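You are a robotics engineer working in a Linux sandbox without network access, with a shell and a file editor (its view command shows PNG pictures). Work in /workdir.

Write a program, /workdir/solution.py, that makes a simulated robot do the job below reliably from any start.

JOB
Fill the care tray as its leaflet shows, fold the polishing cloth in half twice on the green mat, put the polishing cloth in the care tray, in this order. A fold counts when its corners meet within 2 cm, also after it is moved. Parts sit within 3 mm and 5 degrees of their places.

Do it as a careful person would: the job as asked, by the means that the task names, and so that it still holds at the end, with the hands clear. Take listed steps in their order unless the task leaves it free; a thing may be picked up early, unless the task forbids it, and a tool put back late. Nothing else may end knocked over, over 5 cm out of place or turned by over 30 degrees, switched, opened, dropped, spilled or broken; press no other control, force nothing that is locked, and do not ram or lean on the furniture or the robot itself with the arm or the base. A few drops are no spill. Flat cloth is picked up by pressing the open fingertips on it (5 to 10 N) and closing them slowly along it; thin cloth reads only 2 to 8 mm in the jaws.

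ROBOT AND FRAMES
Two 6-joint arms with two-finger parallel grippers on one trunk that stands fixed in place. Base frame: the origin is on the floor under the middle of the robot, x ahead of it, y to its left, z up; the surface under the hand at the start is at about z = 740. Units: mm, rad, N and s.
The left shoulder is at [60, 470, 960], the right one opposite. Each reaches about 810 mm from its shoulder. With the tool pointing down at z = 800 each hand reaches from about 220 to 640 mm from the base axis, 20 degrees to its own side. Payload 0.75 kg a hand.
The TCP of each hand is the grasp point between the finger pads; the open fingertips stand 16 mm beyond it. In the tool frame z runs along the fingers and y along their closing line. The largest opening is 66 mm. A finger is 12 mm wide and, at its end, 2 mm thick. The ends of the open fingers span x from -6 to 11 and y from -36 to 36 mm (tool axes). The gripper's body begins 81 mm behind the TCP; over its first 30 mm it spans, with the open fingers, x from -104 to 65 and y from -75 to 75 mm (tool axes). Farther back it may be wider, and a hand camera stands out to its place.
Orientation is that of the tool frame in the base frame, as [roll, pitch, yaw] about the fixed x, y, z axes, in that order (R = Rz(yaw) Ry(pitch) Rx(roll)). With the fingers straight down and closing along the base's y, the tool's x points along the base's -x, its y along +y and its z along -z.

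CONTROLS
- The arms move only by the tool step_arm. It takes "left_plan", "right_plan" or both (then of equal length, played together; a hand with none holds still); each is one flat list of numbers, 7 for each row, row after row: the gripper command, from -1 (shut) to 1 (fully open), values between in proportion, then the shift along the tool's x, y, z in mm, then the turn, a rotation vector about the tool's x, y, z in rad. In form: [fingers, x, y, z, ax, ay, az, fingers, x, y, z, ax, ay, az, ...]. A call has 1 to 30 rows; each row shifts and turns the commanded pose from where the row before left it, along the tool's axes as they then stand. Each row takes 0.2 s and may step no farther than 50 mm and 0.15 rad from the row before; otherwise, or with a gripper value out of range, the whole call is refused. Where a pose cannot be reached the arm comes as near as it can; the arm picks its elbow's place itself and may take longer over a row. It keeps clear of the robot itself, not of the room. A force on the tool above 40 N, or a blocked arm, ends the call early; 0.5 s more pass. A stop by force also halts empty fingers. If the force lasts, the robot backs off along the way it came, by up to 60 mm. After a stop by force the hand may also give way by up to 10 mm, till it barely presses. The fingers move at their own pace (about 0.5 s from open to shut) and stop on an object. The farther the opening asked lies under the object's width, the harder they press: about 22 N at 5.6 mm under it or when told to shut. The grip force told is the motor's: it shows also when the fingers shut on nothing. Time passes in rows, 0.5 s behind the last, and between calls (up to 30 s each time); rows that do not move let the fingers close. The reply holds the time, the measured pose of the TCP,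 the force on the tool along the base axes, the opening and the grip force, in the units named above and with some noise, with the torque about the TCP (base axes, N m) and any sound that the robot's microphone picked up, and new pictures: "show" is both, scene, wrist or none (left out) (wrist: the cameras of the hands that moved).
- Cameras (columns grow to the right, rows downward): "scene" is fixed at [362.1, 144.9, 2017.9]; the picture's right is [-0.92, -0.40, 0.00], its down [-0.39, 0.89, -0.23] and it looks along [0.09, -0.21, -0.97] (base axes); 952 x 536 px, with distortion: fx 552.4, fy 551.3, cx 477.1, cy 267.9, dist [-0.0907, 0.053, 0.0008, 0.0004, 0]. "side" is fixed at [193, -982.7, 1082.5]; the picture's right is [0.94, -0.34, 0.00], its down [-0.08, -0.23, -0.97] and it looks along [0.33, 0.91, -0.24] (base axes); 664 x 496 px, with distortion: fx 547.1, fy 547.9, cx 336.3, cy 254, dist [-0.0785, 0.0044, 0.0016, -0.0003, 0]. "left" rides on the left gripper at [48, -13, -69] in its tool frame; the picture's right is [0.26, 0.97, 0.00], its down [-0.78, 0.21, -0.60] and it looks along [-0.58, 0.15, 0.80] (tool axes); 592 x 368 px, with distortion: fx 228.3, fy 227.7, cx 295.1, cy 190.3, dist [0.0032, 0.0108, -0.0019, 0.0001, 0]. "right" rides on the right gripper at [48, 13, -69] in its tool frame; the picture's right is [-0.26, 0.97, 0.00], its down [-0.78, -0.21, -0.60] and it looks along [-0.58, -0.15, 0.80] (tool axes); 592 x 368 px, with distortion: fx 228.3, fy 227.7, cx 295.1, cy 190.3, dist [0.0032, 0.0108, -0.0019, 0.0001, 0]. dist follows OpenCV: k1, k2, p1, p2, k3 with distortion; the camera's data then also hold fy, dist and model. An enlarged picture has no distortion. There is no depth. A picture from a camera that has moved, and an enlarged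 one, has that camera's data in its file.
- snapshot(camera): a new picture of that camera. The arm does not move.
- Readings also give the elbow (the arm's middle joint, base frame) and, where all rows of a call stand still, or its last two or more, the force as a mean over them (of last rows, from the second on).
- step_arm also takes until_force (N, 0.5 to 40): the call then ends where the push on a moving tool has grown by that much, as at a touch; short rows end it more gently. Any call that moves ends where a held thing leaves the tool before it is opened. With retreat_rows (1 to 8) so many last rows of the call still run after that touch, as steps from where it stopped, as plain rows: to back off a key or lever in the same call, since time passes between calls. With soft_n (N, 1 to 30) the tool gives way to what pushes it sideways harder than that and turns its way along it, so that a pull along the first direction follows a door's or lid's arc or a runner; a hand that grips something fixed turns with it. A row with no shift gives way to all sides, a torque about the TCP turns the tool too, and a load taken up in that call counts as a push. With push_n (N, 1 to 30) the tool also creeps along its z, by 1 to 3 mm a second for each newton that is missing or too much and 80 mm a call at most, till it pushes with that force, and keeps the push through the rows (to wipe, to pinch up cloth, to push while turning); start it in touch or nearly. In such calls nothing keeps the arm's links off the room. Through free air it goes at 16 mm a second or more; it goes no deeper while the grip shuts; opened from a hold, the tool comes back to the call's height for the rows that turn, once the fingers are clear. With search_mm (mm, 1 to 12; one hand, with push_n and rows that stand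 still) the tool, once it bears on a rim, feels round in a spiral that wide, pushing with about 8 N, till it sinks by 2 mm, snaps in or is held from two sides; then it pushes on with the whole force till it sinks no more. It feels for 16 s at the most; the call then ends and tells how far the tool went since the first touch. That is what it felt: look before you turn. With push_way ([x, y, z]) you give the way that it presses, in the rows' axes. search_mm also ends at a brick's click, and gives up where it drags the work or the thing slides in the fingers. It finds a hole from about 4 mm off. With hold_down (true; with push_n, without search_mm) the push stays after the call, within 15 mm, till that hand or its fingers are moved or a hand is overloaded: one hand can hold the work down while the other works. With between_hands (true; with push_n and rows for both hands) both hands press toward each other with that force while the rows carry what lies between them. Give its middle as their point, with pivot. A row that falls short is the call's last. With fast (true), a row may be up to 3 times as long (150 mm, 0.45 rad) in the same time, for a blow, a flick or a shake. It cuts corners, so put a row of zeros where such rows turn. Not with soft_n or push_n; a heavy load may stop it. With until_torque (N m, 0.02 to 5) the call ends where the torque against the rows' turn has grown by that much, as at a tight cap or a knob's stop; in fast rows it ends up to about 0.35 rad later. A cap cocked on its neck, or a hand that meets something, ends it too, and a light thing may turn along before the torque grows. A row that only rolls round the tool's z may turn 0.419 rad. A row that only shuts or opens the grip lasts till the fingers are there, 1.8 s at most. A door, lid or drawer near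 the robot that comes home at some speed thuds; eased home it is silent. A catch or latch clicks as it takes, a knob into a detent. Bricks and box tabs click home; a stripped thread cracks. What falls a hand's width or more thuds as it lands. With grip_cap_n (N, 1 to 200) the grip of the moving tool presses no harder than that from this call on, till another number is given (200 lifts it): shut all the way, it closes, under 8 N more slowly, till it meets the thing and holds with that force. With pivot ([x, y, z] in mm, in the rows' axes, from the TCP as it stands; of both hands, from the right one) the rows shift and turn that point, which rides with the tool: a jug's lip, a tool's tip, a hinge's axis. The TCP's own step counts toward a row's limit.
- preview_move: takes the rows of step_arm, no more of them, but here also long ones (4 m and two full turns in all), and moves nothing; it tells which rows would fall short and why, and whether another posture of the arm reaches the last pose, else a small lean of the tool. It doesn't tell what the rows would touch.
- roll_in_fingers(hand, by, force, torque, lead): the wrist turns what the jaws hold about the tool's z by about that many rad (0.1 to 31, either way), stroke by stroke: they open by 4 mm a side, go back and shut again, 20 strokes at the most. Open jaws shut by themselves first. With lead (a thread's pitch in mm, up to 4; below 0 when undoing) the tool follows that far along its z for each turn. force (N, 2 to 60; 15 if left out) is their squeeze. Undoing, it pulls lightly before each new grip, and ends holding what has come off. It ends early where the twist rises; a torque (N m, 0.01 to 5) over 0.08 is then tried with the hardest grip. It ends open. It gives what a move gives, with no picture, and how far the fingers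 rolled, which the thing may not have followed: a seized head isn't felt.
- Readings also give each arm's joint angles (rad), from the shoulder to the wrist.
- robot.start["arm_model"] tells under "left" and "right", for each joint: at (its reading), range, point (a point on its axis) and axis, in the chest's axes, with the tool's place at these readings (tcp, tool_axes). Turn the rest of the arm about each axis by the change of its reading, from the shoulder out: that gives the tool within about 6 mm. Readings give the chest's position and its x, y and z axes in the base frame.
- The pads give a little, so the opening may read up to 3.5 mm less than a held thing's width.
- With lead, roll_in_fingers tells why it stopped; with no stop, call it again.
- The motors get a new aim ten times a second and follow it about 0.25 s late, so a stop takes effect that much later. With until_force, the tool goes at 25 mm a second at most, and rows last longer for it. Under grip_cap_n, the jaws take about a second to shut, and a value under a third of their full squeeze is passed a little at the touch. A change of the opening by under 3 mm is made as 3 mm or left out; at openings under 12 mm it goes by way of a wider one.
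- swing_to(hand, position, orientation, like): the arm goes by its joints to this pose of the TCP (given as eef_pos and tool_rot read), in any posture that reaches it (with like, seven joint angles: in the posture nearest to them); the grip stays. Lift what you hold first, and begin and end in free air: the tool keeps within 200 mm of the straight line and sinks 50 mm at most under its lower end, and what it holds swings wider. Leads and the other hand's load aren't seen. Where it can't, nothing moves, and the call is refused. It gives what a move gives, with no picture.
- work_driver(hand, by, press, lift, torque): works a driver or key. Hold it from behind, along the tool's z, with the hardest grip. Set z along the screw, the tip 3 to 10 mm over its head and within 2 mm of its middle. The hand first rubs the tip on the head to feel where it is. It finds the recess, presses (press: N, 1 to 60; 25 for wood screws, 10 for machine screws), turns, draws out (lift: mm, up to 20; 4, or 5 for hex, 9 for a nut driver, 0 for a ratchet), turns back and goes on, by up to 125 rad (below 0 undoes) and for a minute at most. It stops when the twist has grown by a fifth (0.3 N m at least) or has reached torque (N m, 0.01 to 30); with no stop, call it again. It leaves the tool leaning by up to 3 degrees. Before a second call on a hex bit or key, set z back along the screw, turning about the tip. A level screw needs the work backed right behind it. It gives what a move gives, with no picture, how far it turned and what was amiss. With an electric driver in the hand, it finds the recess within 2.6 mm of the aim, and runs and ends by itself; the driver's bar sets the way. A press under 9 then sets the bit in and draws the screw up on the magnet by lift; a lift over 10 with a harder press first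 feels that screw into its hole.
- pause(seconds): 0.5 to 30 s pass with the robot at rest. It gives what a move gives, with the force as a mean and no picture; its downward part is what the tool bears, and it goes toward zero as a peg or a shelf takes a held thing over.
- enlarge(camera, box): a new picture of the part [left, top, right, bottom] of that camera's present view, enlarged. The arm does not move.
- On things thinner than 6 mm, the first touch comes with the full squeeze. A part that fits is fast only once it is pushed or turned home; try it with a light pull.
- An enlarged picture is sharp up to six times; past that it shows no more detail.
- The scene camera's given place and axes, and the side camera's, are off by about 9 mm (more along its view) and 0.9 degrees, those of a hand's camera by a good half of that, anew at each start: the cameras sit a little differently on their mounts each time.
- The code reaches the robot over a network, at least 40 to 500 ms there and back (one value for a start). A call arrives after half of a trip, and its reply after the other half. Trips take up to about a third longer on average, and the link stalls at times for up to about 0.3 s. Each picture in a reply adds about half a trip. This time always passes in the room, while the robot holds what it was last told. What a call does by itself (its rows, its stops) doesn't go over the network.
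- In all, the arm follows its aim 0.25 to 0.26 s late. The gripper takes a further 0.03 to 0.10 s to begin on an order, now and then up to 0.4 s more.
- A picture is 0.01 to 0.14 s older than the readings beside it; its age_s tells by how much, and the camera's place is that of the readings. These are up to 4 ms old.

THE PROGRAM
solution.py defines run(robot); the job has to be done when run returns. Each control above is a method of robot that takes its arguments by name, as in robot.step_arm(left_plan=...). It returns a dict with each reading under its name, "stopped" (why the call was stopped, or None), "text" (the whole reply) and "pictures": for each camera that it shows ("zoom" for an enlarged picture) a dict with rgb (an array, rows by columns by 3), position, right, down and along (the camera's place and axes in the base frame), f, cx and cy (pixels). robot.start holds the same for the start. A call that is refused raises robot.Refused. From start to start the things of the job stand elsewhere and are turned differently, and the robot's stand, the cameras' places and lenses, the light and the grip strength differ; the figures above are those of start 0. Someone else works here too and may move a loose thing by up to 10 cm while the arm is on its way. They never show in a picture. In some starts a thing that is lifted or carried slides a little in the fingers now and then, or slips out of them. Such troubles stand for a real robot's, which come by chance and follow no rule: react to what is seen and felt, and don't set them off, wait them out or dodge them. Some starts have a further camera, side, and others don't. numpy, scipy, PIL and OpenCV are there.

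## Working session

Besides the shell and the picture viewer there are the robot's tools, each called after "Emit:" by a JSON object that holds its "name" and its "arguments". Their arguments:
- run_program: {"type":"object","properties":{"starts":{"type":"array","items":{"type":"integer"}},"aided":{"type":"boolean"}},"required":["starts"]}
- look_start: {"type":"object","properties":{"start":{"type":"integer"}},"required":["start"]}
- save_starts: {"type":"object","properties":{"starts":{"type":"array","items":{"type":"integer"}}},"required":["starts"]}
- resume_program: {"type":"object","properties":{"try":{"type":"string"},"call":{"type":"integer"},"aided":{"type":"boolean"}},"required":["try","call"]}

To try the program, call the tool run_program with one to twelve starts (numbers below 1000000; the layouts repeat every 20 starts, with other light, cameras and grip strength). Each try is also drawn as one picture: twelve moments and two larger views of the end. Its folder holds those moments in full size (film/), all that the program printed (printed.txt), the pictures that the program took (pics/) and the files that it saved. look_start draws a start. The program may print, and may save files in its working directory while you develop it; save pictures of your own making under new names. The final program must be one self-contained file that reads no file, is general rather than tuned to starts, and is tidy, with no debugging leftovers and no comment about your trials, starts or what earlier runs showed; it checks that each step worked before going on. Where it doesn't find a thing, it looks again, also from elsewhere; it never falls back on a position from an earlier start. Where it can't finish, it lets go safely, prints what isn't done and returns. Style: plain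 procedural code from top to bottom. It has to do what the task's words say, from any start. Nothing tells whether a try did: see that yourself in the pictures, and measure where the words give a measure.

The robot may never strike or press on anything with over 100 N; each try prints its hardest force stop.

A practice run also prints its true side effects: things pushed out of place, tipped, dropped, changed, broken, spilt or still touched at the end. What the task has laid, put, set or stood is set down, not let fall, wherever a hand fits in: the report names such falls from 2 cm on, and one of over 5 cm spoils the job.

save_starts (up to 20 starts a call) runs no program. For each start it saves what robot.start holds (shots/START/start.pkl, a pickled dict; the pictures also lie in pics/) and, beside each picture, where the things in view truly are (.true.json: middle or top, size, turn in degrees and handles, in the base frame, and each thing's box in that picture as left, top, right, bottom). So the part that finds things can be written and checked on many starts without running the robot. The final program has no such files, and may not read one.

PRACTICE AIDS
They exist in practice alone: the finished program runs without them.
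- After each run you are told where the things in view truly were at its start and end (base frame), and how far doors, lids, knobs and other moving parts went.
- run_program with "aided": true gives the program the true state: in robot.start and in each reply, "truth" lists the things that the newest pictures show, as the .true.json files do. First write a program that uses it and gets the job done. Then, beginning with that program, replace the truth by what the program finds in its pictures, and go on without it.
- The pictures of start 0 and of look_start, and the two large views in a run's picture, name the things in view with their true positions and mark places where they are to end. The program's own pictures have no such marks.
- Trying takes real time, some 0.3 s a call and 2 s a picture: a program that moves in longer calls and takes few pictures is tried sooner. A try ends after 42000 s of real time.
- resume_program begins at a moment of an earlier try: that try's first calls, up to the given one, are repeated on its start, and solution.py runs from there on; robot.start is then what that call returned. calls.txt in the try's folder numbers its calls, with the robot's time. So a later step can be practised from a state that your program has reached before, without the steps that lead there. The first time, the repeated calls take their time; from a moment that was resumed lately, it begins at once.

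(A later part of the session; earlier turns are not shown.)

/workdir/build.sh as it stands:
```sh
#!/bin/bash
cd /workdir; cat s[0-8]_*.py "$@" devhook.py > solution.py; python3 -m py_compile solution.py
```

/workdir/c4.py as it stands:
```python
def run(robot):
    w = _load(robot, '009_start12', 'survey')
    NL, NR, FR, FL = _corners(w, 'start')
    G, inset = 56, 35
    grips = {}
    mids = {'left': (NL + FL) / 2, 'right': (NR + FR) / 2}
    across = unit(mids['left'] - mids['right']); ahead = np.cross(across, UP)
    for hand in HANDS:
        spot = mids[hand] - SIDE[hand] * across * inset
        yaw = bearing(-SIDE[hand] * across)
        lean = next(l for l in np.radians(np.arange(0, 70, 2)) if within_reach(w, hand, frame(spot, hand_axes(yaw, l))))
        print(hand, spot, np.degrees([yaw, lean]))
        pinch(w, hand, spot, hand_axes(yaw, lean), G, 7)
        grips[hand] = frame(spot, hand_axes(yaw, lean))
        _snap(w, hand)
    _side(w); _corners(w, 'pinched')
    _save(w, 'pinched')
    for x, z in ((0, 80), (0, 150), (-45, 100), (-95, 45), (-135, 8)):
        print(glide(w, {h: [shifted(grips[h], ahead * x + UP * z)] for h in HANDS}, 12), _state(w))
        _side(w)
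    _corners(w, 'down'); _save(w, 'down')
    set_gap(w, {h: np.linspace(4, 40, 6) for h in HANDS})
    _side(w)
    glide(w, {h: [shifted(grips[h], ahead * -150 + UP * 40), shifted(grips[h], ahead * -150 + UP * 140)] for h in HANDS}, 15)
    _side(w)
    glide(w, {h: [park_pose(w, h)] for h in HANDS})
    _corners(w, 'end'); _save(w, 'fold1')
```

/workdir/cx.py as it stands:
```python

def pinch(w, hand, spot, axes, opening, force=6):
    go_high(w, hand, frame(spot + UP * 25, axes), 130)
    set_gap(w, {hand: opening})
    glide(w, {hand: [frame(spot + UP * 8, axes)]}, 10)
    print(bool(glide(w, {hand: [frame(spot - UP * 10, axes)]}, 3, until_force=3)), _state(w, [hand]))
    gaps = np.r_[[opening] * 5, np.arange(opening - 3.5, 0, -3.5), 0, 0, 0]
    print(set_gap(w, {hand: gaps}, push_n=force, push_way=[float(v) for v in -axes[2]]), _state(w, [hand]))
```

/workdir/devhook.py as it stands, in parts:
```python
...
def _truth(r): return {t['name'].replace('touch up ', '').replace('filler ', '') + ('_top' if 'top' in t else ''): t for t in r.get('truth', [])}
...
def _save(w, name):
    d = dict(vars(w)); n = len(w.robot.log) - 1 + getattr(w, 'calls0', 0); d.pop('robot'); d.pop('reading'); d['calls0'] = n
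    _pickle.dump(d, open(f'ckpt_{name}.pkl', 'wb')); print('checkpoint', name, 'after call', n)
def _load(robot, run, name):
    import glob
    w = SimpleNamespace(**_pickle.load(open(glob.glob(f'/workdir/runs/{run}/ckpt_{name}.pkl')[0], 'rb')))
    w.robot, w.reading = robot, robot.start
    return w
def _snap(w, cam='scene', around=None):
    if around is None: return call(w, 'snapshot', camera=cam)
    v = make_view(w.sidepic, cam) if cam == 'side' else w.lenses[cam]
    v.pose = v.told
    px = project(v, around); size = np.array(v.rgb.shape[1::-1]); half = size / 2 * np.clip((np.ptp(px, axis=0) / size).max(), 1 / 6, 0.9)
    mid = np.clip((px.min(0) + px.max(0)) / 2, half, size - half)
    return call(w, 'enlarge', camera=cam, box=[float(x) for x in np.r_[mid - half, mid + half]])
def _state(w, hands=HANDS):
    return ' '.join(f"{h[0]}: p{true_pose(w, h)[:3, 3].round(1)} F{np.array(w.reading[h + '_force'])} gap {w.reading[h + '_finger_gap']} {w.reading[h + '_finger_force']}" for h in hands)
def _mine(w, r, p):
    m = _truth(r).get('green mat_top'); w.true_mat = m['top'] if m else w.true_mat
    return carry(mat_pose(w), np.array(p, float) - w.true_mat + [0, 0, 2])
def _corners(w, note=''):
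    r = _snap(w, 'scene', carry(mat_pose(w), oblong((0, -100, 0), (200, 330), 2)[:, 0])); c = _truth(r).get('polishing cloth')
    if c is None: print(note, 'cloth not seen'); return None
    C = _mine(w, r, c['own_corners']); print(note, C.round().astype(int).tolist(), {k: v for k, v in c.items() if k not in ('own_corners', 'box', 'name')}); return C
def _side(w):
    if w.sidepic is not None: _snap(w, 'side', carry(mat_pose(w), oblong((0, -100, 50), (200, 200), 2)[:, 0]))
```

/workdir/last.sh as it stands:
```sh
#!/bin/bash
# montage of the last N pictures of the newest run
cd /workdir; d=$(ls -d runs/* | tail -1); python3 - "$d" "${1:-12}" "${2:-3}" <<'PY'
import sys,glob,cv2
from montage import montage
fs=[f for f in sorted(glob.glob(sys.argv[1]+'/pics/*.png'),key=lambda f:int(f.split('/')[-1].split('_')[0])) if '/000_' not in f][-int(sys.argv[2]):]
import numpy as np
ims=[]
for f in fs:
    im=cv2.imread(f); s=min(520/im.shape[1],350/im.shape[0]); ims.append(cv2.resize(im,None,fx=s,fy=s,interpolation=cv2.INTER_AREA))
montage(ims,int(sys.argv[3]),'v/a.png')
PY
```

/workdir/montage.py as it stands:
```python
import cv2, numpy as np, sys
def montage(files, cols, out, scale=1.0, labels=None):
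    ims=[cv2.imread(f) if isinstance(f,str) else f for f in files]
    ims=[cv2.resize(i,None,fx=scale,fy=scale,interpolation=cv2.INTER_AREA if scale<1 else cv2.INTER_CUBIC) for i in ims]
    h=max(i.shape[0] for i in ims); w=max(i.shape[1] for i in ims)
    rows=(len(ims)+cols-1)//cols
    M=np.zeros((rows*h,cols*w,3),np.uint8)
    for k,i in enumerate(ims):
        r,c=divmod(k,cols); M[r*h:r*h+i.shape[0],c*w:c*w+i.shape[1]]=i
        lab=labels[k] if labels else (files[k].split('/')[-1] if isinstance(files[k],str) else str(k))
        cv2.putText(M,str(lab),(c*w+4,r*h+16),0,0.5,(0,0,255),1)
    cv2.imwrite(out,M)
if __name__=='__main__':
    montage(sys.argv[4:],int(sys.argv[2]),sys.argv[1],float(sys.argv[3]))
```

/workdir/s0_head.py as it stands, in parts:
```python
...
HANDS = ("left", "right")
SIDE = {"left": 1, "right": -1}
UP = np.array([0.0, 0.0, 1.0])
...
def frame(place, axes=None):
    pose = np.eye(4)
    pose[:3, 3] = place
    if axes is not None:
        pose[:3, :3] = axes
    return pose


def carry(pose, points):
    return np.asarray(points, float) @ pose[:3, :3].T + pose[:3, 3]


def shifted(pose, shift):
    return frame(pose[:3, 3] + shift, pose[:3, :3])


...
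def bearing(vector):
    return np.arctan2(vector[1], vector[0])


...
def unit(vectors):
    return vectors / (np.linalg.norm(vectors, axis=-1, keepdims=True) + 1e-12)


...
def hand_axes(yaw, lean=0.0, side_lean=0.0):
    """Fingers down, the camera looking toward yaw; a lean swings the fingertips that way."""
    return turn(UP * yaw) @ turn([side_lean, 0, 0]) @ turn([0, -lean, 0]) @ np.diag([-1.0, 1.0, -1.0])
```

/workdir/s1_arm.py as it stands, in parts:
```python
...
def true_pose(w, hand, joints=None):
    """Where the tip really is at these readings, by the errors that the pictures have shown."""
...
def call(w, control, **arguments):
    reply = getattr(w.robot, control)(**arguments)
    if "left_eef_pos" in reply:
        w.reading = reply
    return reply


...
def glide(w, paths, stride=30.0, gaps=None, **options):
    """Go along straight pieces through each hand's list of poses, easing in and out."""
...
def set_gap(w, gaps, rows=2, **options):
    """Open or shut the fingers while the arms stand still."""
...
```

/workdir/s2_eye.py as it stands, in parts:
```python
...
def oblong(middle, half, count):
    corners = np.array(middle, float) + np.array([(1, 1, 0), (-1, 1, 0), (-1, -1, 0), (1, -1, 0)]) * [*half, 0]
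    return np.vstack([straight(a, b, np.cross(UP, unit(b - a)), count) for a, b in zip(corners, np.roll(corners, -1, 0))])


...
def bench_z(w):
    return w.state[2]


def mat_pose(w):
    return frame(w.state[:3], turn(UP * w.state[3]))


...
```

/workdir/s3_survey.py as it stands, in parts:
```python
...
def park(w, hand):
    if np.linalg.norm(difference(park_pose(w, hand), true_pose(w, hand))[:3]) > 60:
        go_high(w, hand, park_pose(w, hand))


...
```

Emit:
{"name": "resume_program", "arguments": {"try": "009_start12", "call": 50, "aided": true}}

```text
start 12: the program ran to its end; ended at 163 s after 32 calls; force stops 0; side effects: none; picture: runs/013_start12/film.png
truly, at the start (base frame, mm): polish tin middle [421.0, 244.0, 758.0], turned 155.0 degrees; oil bottle middle [331.0, 229.0, 784.0], turned -67.0 degrees; wax brush middle [479.0, 377.0, 781.0], turned -111.0 degrees; beech touch up pen middle [500.0, 220.0, 792.0], turned -90.0 degrees; white touch up pen middle [500.0, 300.0, 792.0], turned -90.0 degrees; beech filler stick middle [665.0, 277.0, 770.0], turned -81.0 degrees; white filler stick middle [698.0, 192.0, 770.0], turned -148.0 degrees; polishing cloth middle [475.0, -19.0, 744.0], its own corners [[323.0, 108.0, 743.0], [340.0, -169.0, 743.0], [626.0, -137.0, 743.0], [611.0, 118.0, 743.0]], 94% lying open; green mat top [470.0, -15.0, 742.0], turned -90.0 degrees; care tray top [526.0, -320.0, 744.0], turned -90.0 degrees; care tray middle [470.0, -320.0, 755.0], turned -90.0 degrees; small drawer box middle [570.0, 580.0, 762.0], turned -90.0 degrees
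truly, at the end (base frame, mm): polish tin middle [421.0, 244.0, 758.0], turned 155.0 degrees; oil bottle middle [331.0, 229.0, 784.0], turned -67.0 degrees; wax brush middle [479.0, 377.0, 781.0], turned -111.0 degrees; beech touch up pen middle [500.0, 220.0, 792.0], turned -90.0 degrees; white touch up pen middle [500.0, 300.0, 792.0], turned -90.0 degrees; beech filler stick middle [665.0, 277.0, 770.0], turned -81.0 degrees; white filler stick middle [698.0, 192.0, 770.0], turned -148.0 degrees; polishing cloth middle [396.0, 10.0, 748.0], its own corners [[333.0, 133.0, 743.0], [344.0, -153.0, 743.0], [559.0, -34.0, 743.0], [438.0, 98.0, 754.0]], 55% lying open; green mat top [470.0, -15.0, 742.0], turned -90.0 degrees; care tray top [526.0, -320.0, 744.0], turned -90.0 degrees; riser side middle [365.0, -630.0, 780.0], turned 90.0 degrees; riser divider middle [435.0, -630.0, 780.0], turned 90.0 degrees; riser side middle [505.0, -630.0, 780.0], turned 90.0 degrees; care tray middle [470.0, -320.0, 755.0], turned -90.0 degrees; small drawer box middle [570.0, 580.0, 762.0], turned -90.0 degrees
start [[329, 104, 743], [344, -174, 743], [630, -144, 743], [617, 112, 743]] {'centre': [475.0, -19.0, 744.0], 'corners': [[323.0, 108.0, 743.0], [340.0, -169.0, 743.0], [626.0, -137.0, 743.0], [611.0, 118.0, 743.0]], 'top_z': 767.0, 'lies_open': 0.94}
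left [474.87  72.59 742.6 ] [-86.95   0.  ]
True l: p[474.2  73.3 744.2] F[ 1.9 -2.   2.5] gap 55.8 0.0
None l: p[475.1  69.6 744.1] F[-0.6  0.7  9.9] gap 8.3 17.9
right [ 485.31 -123.61  742.6 ] [93.05  0.  ]
True r: p[ 497.  -113.5  777. ] F[0.3 0.2 2.8] gap 56.2 0.0
None r: p[ 501.6 -109.9  776.1] F[-1.2 -2.9  8.1] gap 0.0 18.2
pinched [[361, 117, 743], [343, -170, 743], [630, -144, 743], [570, 127, 743]] {'centre': [475.0, -18.0, 745.0], 'corners': [[355.0, 122.0, 743.0], [339.0, -165.0, 743.0], [626.0, -137.0, 743.0], [564.0, 133.0, 743.0]], 'top_z': 771.0, 'lies_open': 0.88}
checkpoint pinched after call 65
None l: p[464.3  83.7 777.8] F[ 13.5 -13.   -8.8] gap 7.6 16.5 r: p[ 481.4 -123.8  815.2] F[-0.2 -0.1 -1.5] gap 0.0 18.0
stopped in row 5 (left hand): the arm was blocked; the commanded pose is now the measured one l: p[465.6  82.5 789.2] F[ 2.5 -2.1  0.7] gap 7.6 15.8 r: p[ 483.4 -122.3  833.5] F[1.4 1.2 1.7] gap 0.0 17.9
None l: p[423.6  80.5 800.7] F[ 10.9 -11.   -7.1] gap 7.6 15.9 r: p[ 437.8 -127.   832.4] F[4.2 2.1 1.6] gap 0.0 18.0
stopped in row 6 (left hand): the arm was blocked; the commanded pose is now the measured one l: p[392.   82.5 764.6] F[-3.   2.3  0.6] gap 7.6 15.7 r: p[ 408.2 -129.5  804.5] F[-2.7 -2.4 -0.2] gap 0.0 17.6
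None l: p[360.8  80.6 744.2] F[ 9.9 -4.1 -0.2] gap 2.5 23.0 r: p[ 367.5 -119.1  769.9] F[ 3.8  1.6 18. ] gap 0.0 18.1
down [[363, 129, 743], [345, -159, 743], [590, -56, 743], [475, 88, 755]] {'centre': [420.0, 3.0, 748.0], 'corners': [[341.0, -154.0, 743.0], [585.0, -50.0, 743.0], [484.0, 91.0, 744.0], [357.0, 134.0, 743.0]], 'top_z': 765.0, 'lies_open': 0.58}
checkpoint down after call 76
end [[339, 128, 743], [348, -158, 743], [564, -40, 743], [444, 93, 754]] {'centre': [396.0, 10.0, 748.0], 'corners': [[301.0, 117.0, 756.0], [344.0, -153.0, 743.0], [559.0, -34.0, 743.0], [441.0, 108.0, 749.0]], 'top_z': 768.0, 'lies_open': 0.55}
checkpoint fold1 after call 82
cpu 1.1
```

```bash
cd /workdir && ./last.sh 12 4
```

```text
(no output)
```

View /workdir/v/a.png

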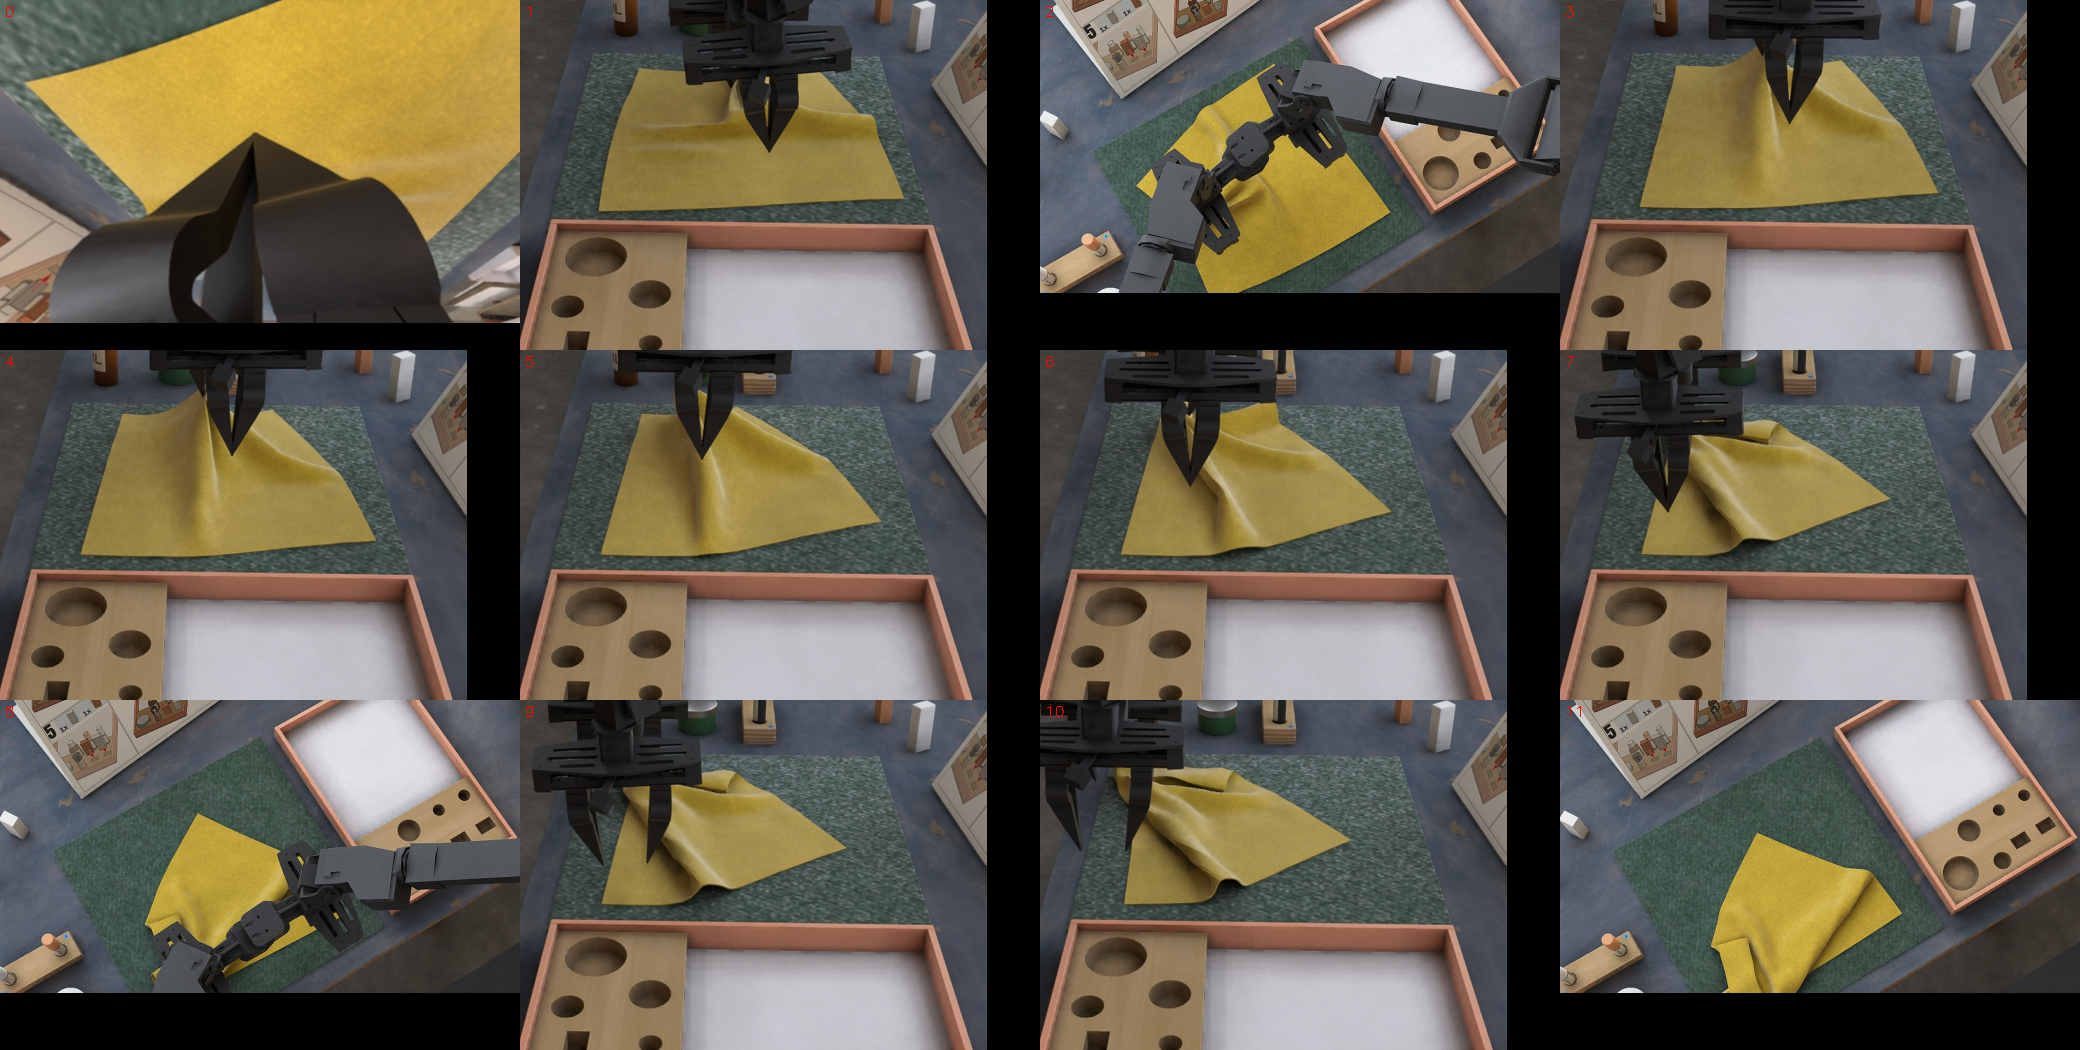

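```bash
cd /workdir && sed -i 's/np.arange(0, 70, 2)/np.arange(20, 70, 2)/' c4.py && ./build.sh cx.py c4.py
```

```text
(no output)
```

Emit:
{"name": "resume_program", "arguments": {"try": "009_start12", "call": 50, "aided": true}}

```text
start 12: the program ran to its end; ended at 163 s after 32 calls; force stops 0; side effects: none; picture: runs/014_start12/film.png
truly, at the start (base frame, mm): polish tin middle [421.0, 244.0, 758.0], turned 155.0 degrees; oil bottle middle [331.0, 229.0, 784.0], turned -67.0 degrees; wax brush middle [479.0, 377.0, 781.0], turned -111.0 degrees; beech touch up pen middle [500.0, 220.0, 792.0], turned -90.0 degrees; white touch up pen middle [500.0, 300.0, 792.0], turned -90.0 degrees; beech filler stick middle [665.0, 277.0, 770.0], turned -81.0 degrees; white filler stick middle [698.0, 192.0, 770.0], turned -148.0 degrees; polishing cloth middle [475.0, -19.0, 744.0], its own corners [[323.0, 108.0, 743.0], [340.0, -169.0, 743.0], [626.0, -137.0, 743.0], [611.0, 118.0, 743.0]], 94% lying open; green mat top [470.0, -15.0, 742.0], turned -90.0 degrees; care tray top [526.0, -320.0, 744.0], turned -90.0 degrees; care tray middle [470.0, -320.0, 755.0], turned -90.0 degrees; small drawer box middle [570.0, 580.0, 762.0], turned -90.0 degrees
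truly, at the end (base frame, mm): polish tin middle [421.0, 244.0, 758.0], turned 155.0 degrees; oil bottle middle [331.0, 229.0, 784.0], turned -67.0 degrees; wax brush middle [479.0, 377.0, 781.0], turned -111.0 degrees; beech touch up pen middle [500.0, 220.0, 792.0], turned -90.0 degrees; white touch up pen middle [500.0, 300.0, 792.0], turned -90.0 degrees; beech filler stick middle [665.0, 277.0, 770.0], turned -81.0 degrees; white filler stick middle [698.0, 192.0, 770.0], turned -148.0 degrees; polishing cloth middle [399.0, -26.0, 745.0], its own corners [[423.0, 123.0, 743.0], [452.0, -163.0, 743.0], [489.0, -165.0, 743.0], [468.0, 123.0, 743.0]], 54% lying open; green mat top [470.0, -15.0, 742.0], turned -90.0 degrees; care tray top [526.0, -320.0, 744.0], turned -90.0 degrees; riser side middle [365.0, -630.0, 780.0], turned 90.0 degrees; riser divider middle [435.0, -630.0, 780.0], turned 90.0 degrees; riser side middle [505.0, -630.0, 780.0], turned 90.0 degrees; care tray middle [470.0, -320.0, 755.0], turned -90.0 degrees; small drawer box middle [570.0, 580.0, 762.0], turned -90.0 degrees
start [[329, 104, 743], [344, -174, 743], [630, -144, 743], [617, 112, 743]] {'centre': [475.0, -19.0, 744.0], 'corners': [[323.0, 108.0, 743.0], [340.0, -169.0, 743.0], [626.0, -137.0, 743.0], [611.0, 118.0, 743.0]], 'top_z': 767.0, 'lies_open': 0.94}
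left [474.87  72.59 742.6 ] [-86.95  20.  ]
True l: p[474.9  73.  746.5] F[ 1.6 -1.7  1.9] gap 56.2 0.0
None l: p[473.5  66.9 746.5] F[-2.6  2.5  9.5] gap 2.2 14.8
right [ 485.31 -123.61  742.6 ] [93.05 20.  ]
True r: p[ 482.8 -124.1  746.3] F[-2.3 -0.7  3.4] gap 55.8 0.1
None r: p[ 482.6 -117.5  746.1] F[-4.9 -3.   8.8] gap 4.7 4.2
pinched [[362, 113, 743], [377, -173, 743], [620, -154, 743], [600, 120, 743]] {'centre': [482.0, -20.0, 745.0], 'corners': [[356.0, 118.0, 743.0], [373.0, -168.0, 743.0], [616.0, -148.0, 743.0], [594.0, 126.0, 743.0]], 'top_z': 765.0, 'lies_open': 0.85}
checkpoint pinched after call 65
None l: p[474.8  77.2 821.8] F[ 0.6 -1.2 -2.8] gap 2.2 15.1 r: p[ 484.2 -130.2  812.6] F[ 1.6  0.4 -2.2] gap 1.8 23.3
None l: p[475.9  73.1 893.7] F[ 1.6 -0.6 -2.5] gap 2.2 15.0 r: p[ 487.3 -126.6  891.3] F[ 0.1  0.1 -1.5] gap 1.8 22.8
None l: p[432.4  68.8 846.2] F[ 4.5 -3.7 -1.6] gap 2.2 14.7 r: p[ 441.9 -125.   845.9] F[ 4.8  2.2 -0.8] gap 1.8 22.9
None l: p[382.1  66.3 793. ] F[ 0.4 -1.4  1.3] gap 2.2 14.5 r: p[ 390.7 -127.6  790. ] F[ 2.   1.4 -0.3] gap 1.8 22.5
None l: p[343.   65.  753.8] F[0.9 0.2 2.8] gap 2.2 15.1 r: p[ 350.6 -127.9  754.5] F[0.4 1.1 4. ] gap 2.2 23.0
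down [[429, 118, 743], [456, -168, 743], [492, -171, 743], [477, 117, 743]] {'centre': [400.0, -25.0, 745.0], 'corners': [[325.0, 104.0, 744.0], [339.0, -157.0, 751.0], [488.0, -165.0, 743.0], [471.0, 122.0, 743.0]], 'top_z': 766.0, 'lies_open': 0.54}
checkpoint down after call 76
end [[429, 118, 743], [456, -168, 743], [493, -171, 743], [474, 118, 743]] {'centre': [399.0, -26.0, 745.0], 'corners': [[316.0, 101.0, 755.0], [335.0, -161.0, 756.0], [489.0, -165.0, 743.0], [468.0, 123.0, 743.0]], 'top_z': 767.0, 'lies_open': 0.54}
checkpoint fold1 after call 82
cpu 1.1
```

```bash
cd /workdir && ./last.sh 12 4
```

```text
(no output)
```

View /workdir/v/a.png

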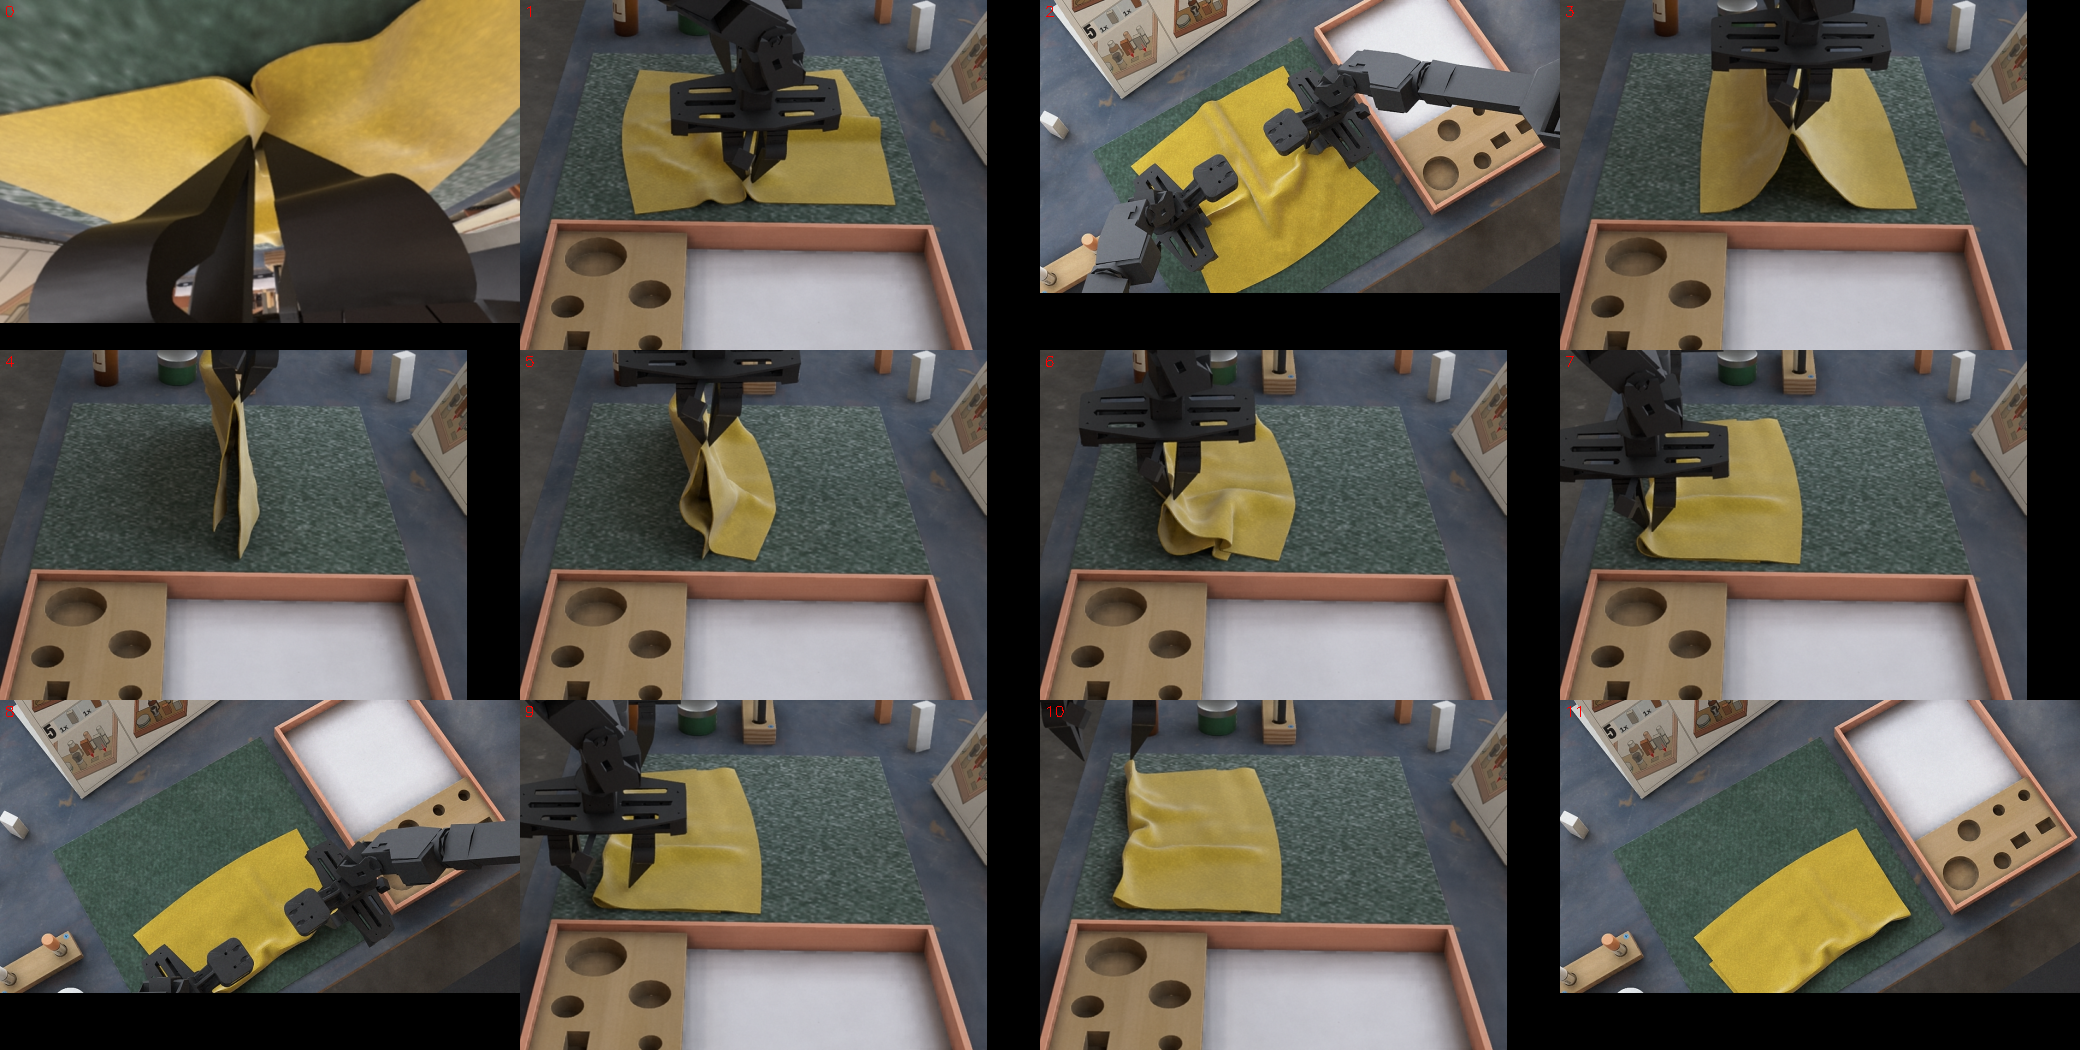

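```bash
cd /workdir && cat > c5.py <<'EOF'

def run(robot):
    w = _load(robot, '014_start12', 'fold1')
    C = _corners(w, 'start')
    hand, G = 'right', 60
    spot = np.array([400, -25, bench_z(w) + 5.0])
    axes = hand_axes(np.radians(4), np.radians(0))
    pinch(w, hand, spot, axes, G, 8)
    _snap(w, hand); _side(w); _corners(w, 'pinched')
    for y, z in ((0, 60), (0, 155), (-45, 100), (-95, 45), (-135, 10)):
        print(glide(w, {hand: [frame(spot + [0, y, z], axes)]}, 12), _state(w, [hand]))
        _side(w)
    _corners(w, 'down')
    set_gap(w, {hand: np.linspace(8, 60, 6)})
    park(w, hand); _side(w)
    _corners(w, 'end'); _save(w, 'fold2')
EOF
./build.sh cx.py c5.py
```

```text
(no output)
```

Emit:
{"name": "resume_program", "arguments": {"try": "014_start12", "call": 82, "aided": true}}

```text
start 12: the program ran to its end; ended at 201 s after 24 calls; force stops 0; side effects: none; picture: runs/015_start12/film.png
truly, at the start (base frame, mm): polish tin middle [421.0, 244.0, 758.0], turned 155.0 degrees; oil bottle middle [331.0, 229.0, 784.0], turned -67.0 degrees; wax brush middle [479.0, 377.0, 781.0], turned -111.0 degrees; beech touch up pen middle [500.0, 220.0, 792.0], turned -90.0 degrees; white touch up pen middle [500.0, 300.0, 792.0], turned -90.0 degrees; beech filler stick middle [665.0, 277.0, 770.0], turned -81.0 degrees; white filler stick middle [698.0, 192.0, 770.0], turned -148.0 degrees; polishing cloth middle [475.0, -19.0, 744.0], its own corners [[323.0, 108.0, 743.0], [340.0, -169.0, 743.0], [626.0, -137.0, 743.0], [611.0, 118.0, 743.0]], 94% lying open; green mat top [470.0, -15.0, 742.0], turned -90.0 degrees; care tray top [526.0, -320.0, 744.0], turned -90.0 degrees; care tray middle [470.0, -320.0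, 755.0], turned -90.0 degrees; small drawer box middle [570.0, 580.0, 762.0], turned -90.0 degrees
truly, at the end (base frame, mm): polish tin middle [421.0, 244.0, 758.0], turned 155.0 degrees; oil bottle middle [331.0, 229.0, 784.0], turned -67.0 degrees; wax brush middle [479.0, 377.0, 781.0], turned -111.0 degrees; beech touch up pen middle [500.0, 220.0, 792.0], turned -90.0 degrees; white touch up pen middle [500.0, 300.0, 792.0], turned -90.0 degrees; beech filler stick middle [665.0, 277.0, 770.0], turned -81.0 degrees; white filler stick middle [698.0, 192.0, 770.0], turned -148.0 degrees; polishing cloth middle [397.0, -81.0, 756.0], its own corners [[381.0, 52.0, 748.0], [405.0, -116.0, 743.0], [486.0, -57.0, 743.0], [451.0, -26.0, 743.0]], 24% lying open; green mat top [470.0, -15.0, 742.0], turned -90.0 degrees; care tray top [526.0, -320.0, 744.0], turned -90.0 degrees; riser side middle [365.0, -630.0, 780.0], turned 90.0 degrees; riser divider middle [435.0, -630.0, 780.0], turned 90.0 degrees; riser side middle [505.0, -630.0, 780.0], turned 90.0 degrees; care tray middle [470.0, -320.0, 755.0], turned -90.0 degrees; small drawer box middle [570.0, 580.0, 762.0], turned -90.0 degrees
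start [[429, 118, 743], [456, -168, 743], [493, -171, 743], [474, 118, 743]] {'centre': [399.0, -26.0, 745.0], 'corners': [[316.0, 101.0, 755.0], [335.0, -161.0, 756.0], [489.0, -165.0, 743.0], [468.0, 123.0, 743.0]], 'top_z': 767.0, 'lies_open': 0.54}
True r: p[401.2 -25.6 745.4] F[-1.8 -2.1  5.8] gap 60.1 0.3
None r: p[405.2 -23.6 745.2] F[-3.5 -4.8 10.4] gap 10.4 19.3
pinched [[427, 116, 743], [458, -153, 743], [492, -155, 743], [469, 108, 743]] {'centre': [403.0, -21.0, 747.0], 'corners': [[338.0, 101.0, 746.0], [341.0, -147.0, 747.0], [488.0, -149.0, 743.0], [463.0, 113.0, 743.0]], 'top_z': 770.0, 'lies_open': 0.48}
None r: p[395.7 -26.2 794.7] F[ 0.2 -0.2 -2. ] gap 10.1 19.4
None r: p[399.8 -23.6 900.7] F[ 3.   2.5 -1.3] gap 10.1 19.7
None r: p[400.6 -70.4 845.5] F[ 3.9  5.  -1.5] gap 10.1 19.2
None r: p[ 399.7 -118.3  791.2] F[ 3.   3.5 -1.3] gap 10.1 18.9
None r: p[ 401.5 -159.6  754.5] F[ 2.5  1.7 -1.6] gap 10.1 19.4
down [[388, 39, 744], [408, -121, 743], [488, -66, 744], [456, -39, 743]] {'centre': [398.0, -88.0, 756.0], 'corners': [[365.0, -157.0, 758.0], [436.0, -155.0, 752.0], [483.0, -60.0, 744.0], [370.0, 37.0, 749.0]], 'top_z': 777.0, 'lies_open': 0.24}
end [[387, 47, 748], [409, -121, 743], [491, -63, 743], [456, -31, 743]] {'centre': [397.0, -81.0, 756.0], 'corners': [[358.0, -147.0, 761.0], [458.0, -136.0, 753.0], [486.0, -57.0, 743.0], [381.0, 52.0, 748.0]], 'top_z': 784.0, 'lies_open': 0.24}
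checkpoint fold2 after call 106
cpu 0.9
```

```bash
cd /workdir && ./last.sh 12 4
```

```text
(no output)
```

View /workdir/v/a.png

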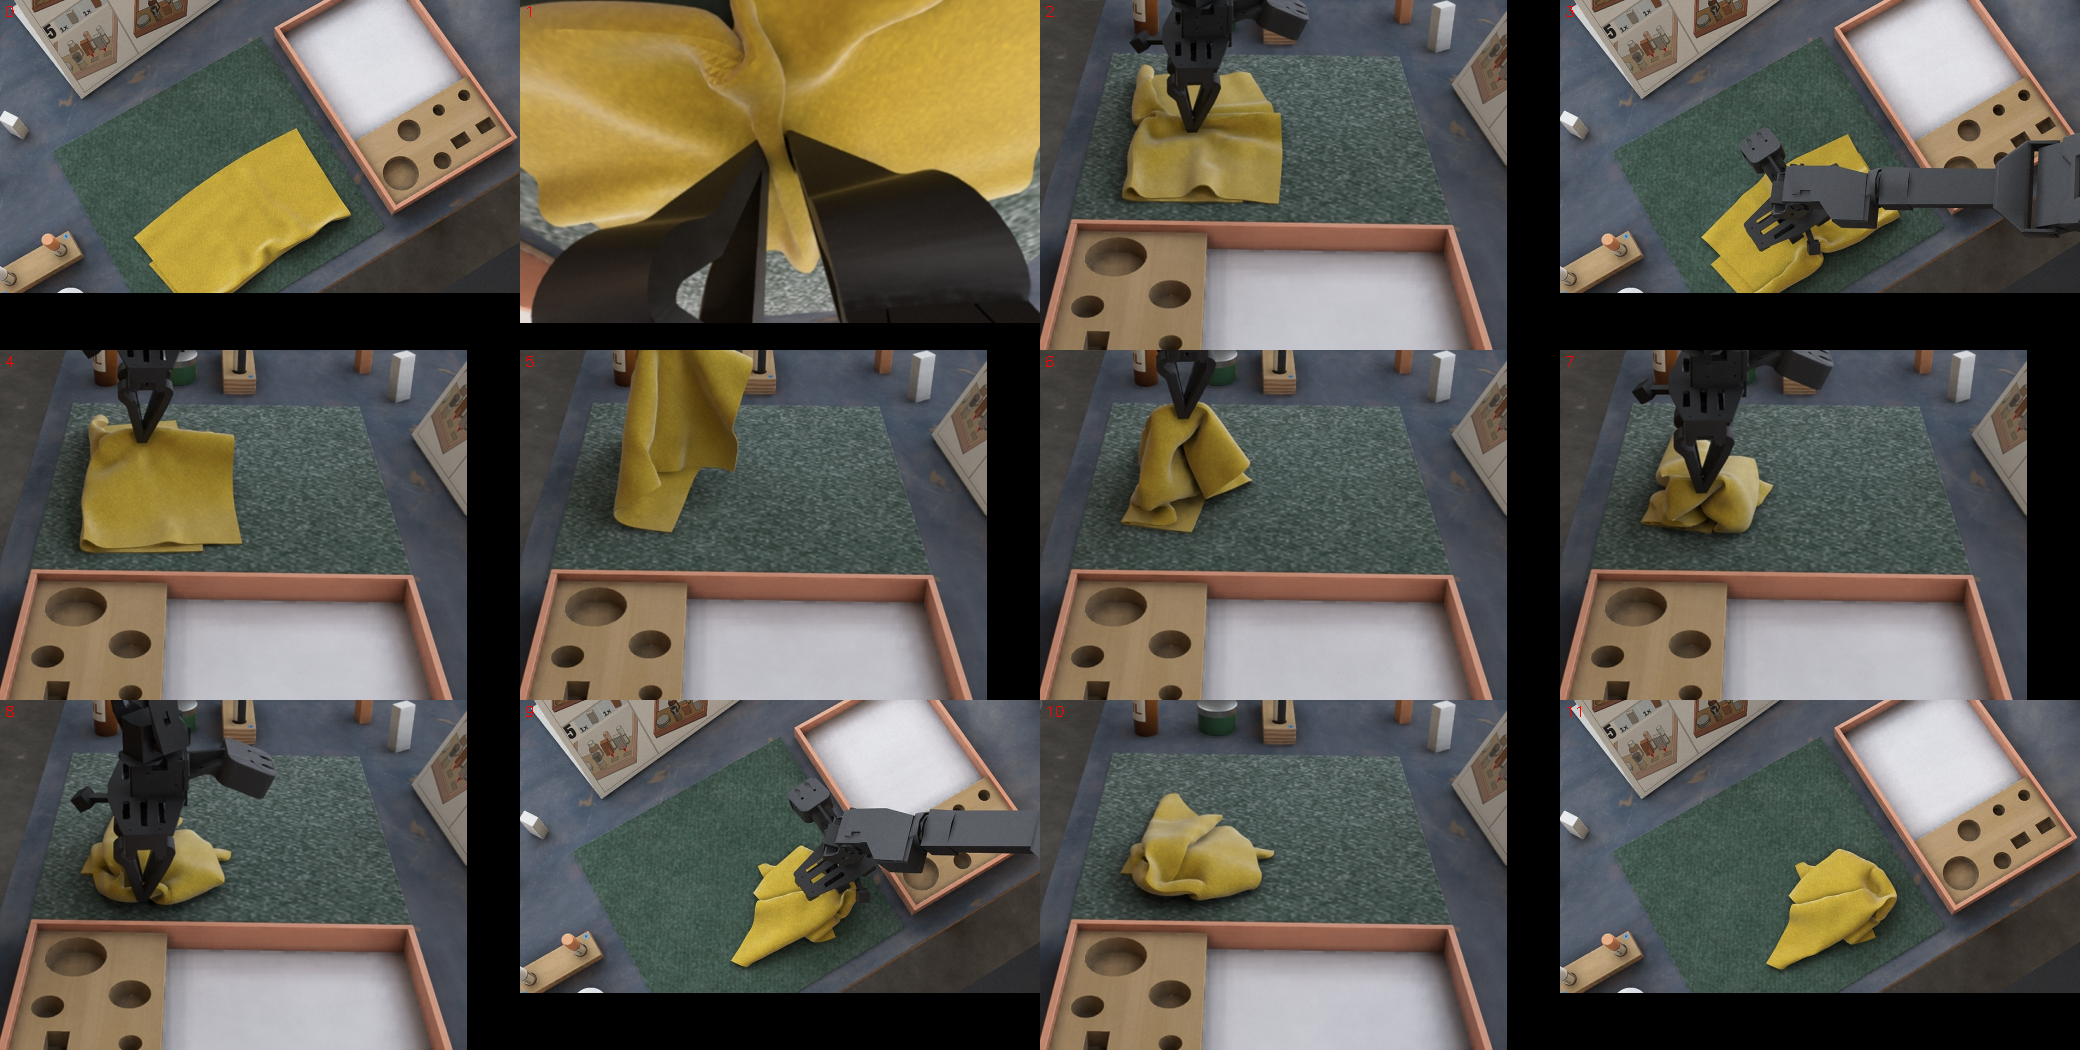

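```bash
cd /workdir
cat > c6.py <<'EOF'

def run(robot):
    w = _load(robot, '009_start12', 'survey')
    C = np.array([[329, 104, 743], [344, -174, 743], [630, -144, 743], [617, 112, 743.]]); NL, NR, FR, FL = C
    inset = 20
    grips = {}
    mids = {'left': (NL + FL) / 2, 'right': (NR + FR) / 2}
    across = unit(mids['left'] - mids['right']); ahead = np.cross(across, UP)
    for hand in HANDS:
        G, off = CASE[hand]
        spot = mids[hand] - SIDE[hand] * across * inset + ahead * off
        axes = hand_axes(bearing(-SIDE[hand] * across), np.radians(20))
        pinch(w, hand, spot, axes, G, 7)
        grips[hand] = shifted(true_pose(w, hand), 0)
    glide(w, {h: [shifted(grips[h], UP * 175)] for h in HANDS}, 15); call(w, 'pause', seconds=1); print(_state(w))
    r = _snap(w, 'side', carry(mat_pose(w), oblong((0, -100, 100), (120, 100), 2)[:, 0]))
    C = _mine(w, r, _truth(r)['polishing cloth']['own_corners'])
    print(CASE, 'hang', [(true_pose(w, h)[:3, 3] - C[k]).round().tolist() for h, k in (('left', 0), ('left', 3), ('right', 1), ('right', 2))])
CASE = {'left': (56, 10), 'right': (44, 10)}
EOF
./build.sh cx.py c6.py
```

```text
(no output)
```

Emit:
{"name": "resume_program", "arguments": {"try": "009_start12", "call": 50, "aided": true}}

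```text
start 12: the program ran to its end; ended at 138 s after 13 calls; force stops 0; side effects: ck cloth is still touched; picture: runs/016_start12/film.png
truly, at the start (base frame, mm): polish tin middle [421.0, 244.0, 758.0], turned 155.0 degrees; oil bottle middle [331.0, 229.0, 784.0], turned -67.0 degrees; wax brush middle [479.0, 377.0, 781.0], turned -111.0 degrees; beech touch up pen middle [500.0, 220.0, 792.0], turned -90.0 degrees; white touch up pen middle [500.0, 300.0, 792.0], turned -90.0 degrees; beech filler stick middle [665.0, 277.0, 770.0], turned -81.0 degrees; white filler stick middle [698.0, 192.0, 770.0], turned -148.0 degrees; polishing cloth middle [475.0, -19.0, 744.0], its own corners [[323.0, 108.0, 743.0], [340.0, -169.0, 743.0], [626.0, -137.0, 743.0], [611.0, 118.0, 743.0]], 94% lying open; green mat top [470.0, -15.0, 742.0], turned -90.0 degrees; care tray top [526.0, -320.0, 744.0], turned -90.0 degrees; care tray middle [470.0, -320.0, 755.0], turned -90.0 degrees; small drawer box middle [570.0, 580.0, 762.0], turned -90.0 degrees
truly, at the end (base frame, mm): polish tin middle [421.0, 244.0, 758.0], turned 155.0 degrees; oil bottle middle [331.0, 229.0, 784.0], turned -67.0 degrees; wax brush middle [479.0, 377.0, 781.0], turned -111.0 degrees; white touch up pen middle [500.0, 300.0, 792.0], turned -90.0 degrees; beech filler stick middle [665.0, 277.0, 770.0], turned -81.0 degrees; white filler stick middle [698.0, 192.0, 770.0], turned -148.0 degrees; polishing cloth middle [487.0, -18.0, 847.0], its own corners [[466.0, 126.0, 782.0], [473.0, -159.0, 769.0], [486.0, -157.0, 798.0], [470.0, 122.0, 810.0]], 13% lying open; green mat top [470.0, -15.0, 742.0], turned -90.0 degrees; care tray top [526.0, -320.0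, 744.0], turned -90.0 degrees; care tray middle [470.0, -320.0, 755.0], turned -90.0 degrees; care kit leaflet middle [817.0, -108.0, 873.0], turned -83.0 degrees
True l: p[483.3  89.  746.6] F[ 1.4 -1.4  4.7] gap 56.2 0.0
None l: p[486.9  84.4 746.8] F[-2.3  2.8 10.8] gap 2.5 19.5
True r: p[ 494.9 -140.2  746.5] F[-2.1 -0.4  2. ] gap 44.3 0.2
None r: p[ 497.9 -135.8  746.3] F[-4.  -2.5  8.8] gap 2.5 23.2
l: p[486.5  84.6 923.2] F[ 2.7 -1.8 -2. ] gap 2.5 19.0 r: p[ 496.7 -138.5  913.5] F[ 0.5  0.3 -2.5] gap 2.2 23.2
{'left': (56, 10), 'right': (44, 10)} hang [[13.0, -36.0, 142.0], [10.0, -32.0, 114.0], [19.0, 25.0, 145.0], [7.0, 24.0, 116.0]]
cpu 0.4
```

```bash
cd /workdir && cp $(ls runs/016*/pics/*zoom.png | tail -1) v/a.png; sed -i "s/^CASE = .*/CASE = {'left': (44, 0), 'right': (66, 3)}/" c6.py && ./build.sh cx.py c6.py
```

```text
(no output)
```

Emit:
{"name": "resume_program", "arguments": {"try": "009_start12", "call": 50, "aided": true}}

```text
start 12: the program ran to its end; ended at 141 s after 13 calls; force stops 0; side effects: ck cloth is still touched; picture: runs/017_start12/film.png
truly, at the start (base frame, mm): polish tin middle [421.0, 244.0, 758.0], turned 155.0 degrees; oil bottle middle [331.0, 229.0, 784.0], turned -67.0 degrees; wax brush middle [479.0, 377.0, 781.0], turned -111.0 degrees; beech touch up pen middle [500.0, 220.0, 792.0], turned -90.0 degrees; white touch up pen middle [500.0, 300.0, 792.0], turned -90.0 degrees; beech filler stick middle [665.0, 277.0, 770.0], turned -81.0 degrees; white filler stick middle [698.0, 192.0, 770.0], turned -148.0 degrees; polishing cloth middle [475.0, -19.0, 744.0], its own corners [[323.0, 108.0, 743.0], [340.0, -169.0, 743.0], [626.0, -137.0, 743.0], [611.0, 118.0, 743.0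]], 94% lying open; green mat top [470.0, -15.0, 742.0], turned -90.0 degrees; care tray top [526.0, -320.0, 744.0], turned -90.0 degrees; care tray middle [470.0, -320.0, 755.0], turned -90.0 degrees; small drawer box middle [570.0, 580.0, 762.0], turned -90.0 degrees
truly, at the end (base frame, mm): polish tin middle [421.0, 244.0, 758.0], turned 155.0 degrees; oil bottle middle [331.0, 229.0, 784.0], turned -67.0 degrees; wax brush middle [479.0, 377.0, 781.0], turned -111.0 degrees; white touch up pen middle [500.0, 300.0, 792.0], turned -90.0 degrees; beech filler stick middle [665.0, 277.0, 770.0], turned -81.0 degrees; white filler stick middle [698.0, 192.0, 770.0], turned -148.0 degrees; polishing cloth middle [477.0, -22.0, 854.0], its own corners [[470.0, 120.0, 791.0], [470.0, -164.0, 797.0], [480.0, -167.0, 800.0], [474.0, 119.0, 792.0]], 11% lying open; green mat top [470.0, -15.0, 742.0], turned -90.0 degrees; care tray top [526.0, -320.0, 744.0], turned -90.0 degrees; care tray middle [470.0, -320.0, 755.0], turned -90.0 degrees; care kit leaflet middle [817.0, -108.0, 873.0], turned -83.0 degrees
True l: p[473.9  88.6 746.3] F[-0.9  0.7  4.2] gap 43.9 0.1
None l: p[476.8  83.9 746.8] F[-0.8  0.9  7.8] gap 2.5 7.6
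True r: p[ 486.7 -140.   746.2] F[-2.4 -0.8  3. ] gap 65.9 0.1
None r: p[ 487.8 -134.1  746.3] F[-1.8  0.3  6.9] gap 3.2 23.2
l: p[477.2  85.8 921.6] F[ 0.5 -0.6 -2.5] gap 2.5 7.3 r: p[ 487.5 -139.7  913.4] F[ 0.9  0.1 -2.3] gap 3.2 23.3
{'left': (44, 0), 'right': (66, 3)} hang [[1.0, -29.0, 132.0], [-3.0, -28.0, 130.0], [13.0, 30.0, 117.0], [2.0, 33.0, 114.0]]
cpu 0.4
```

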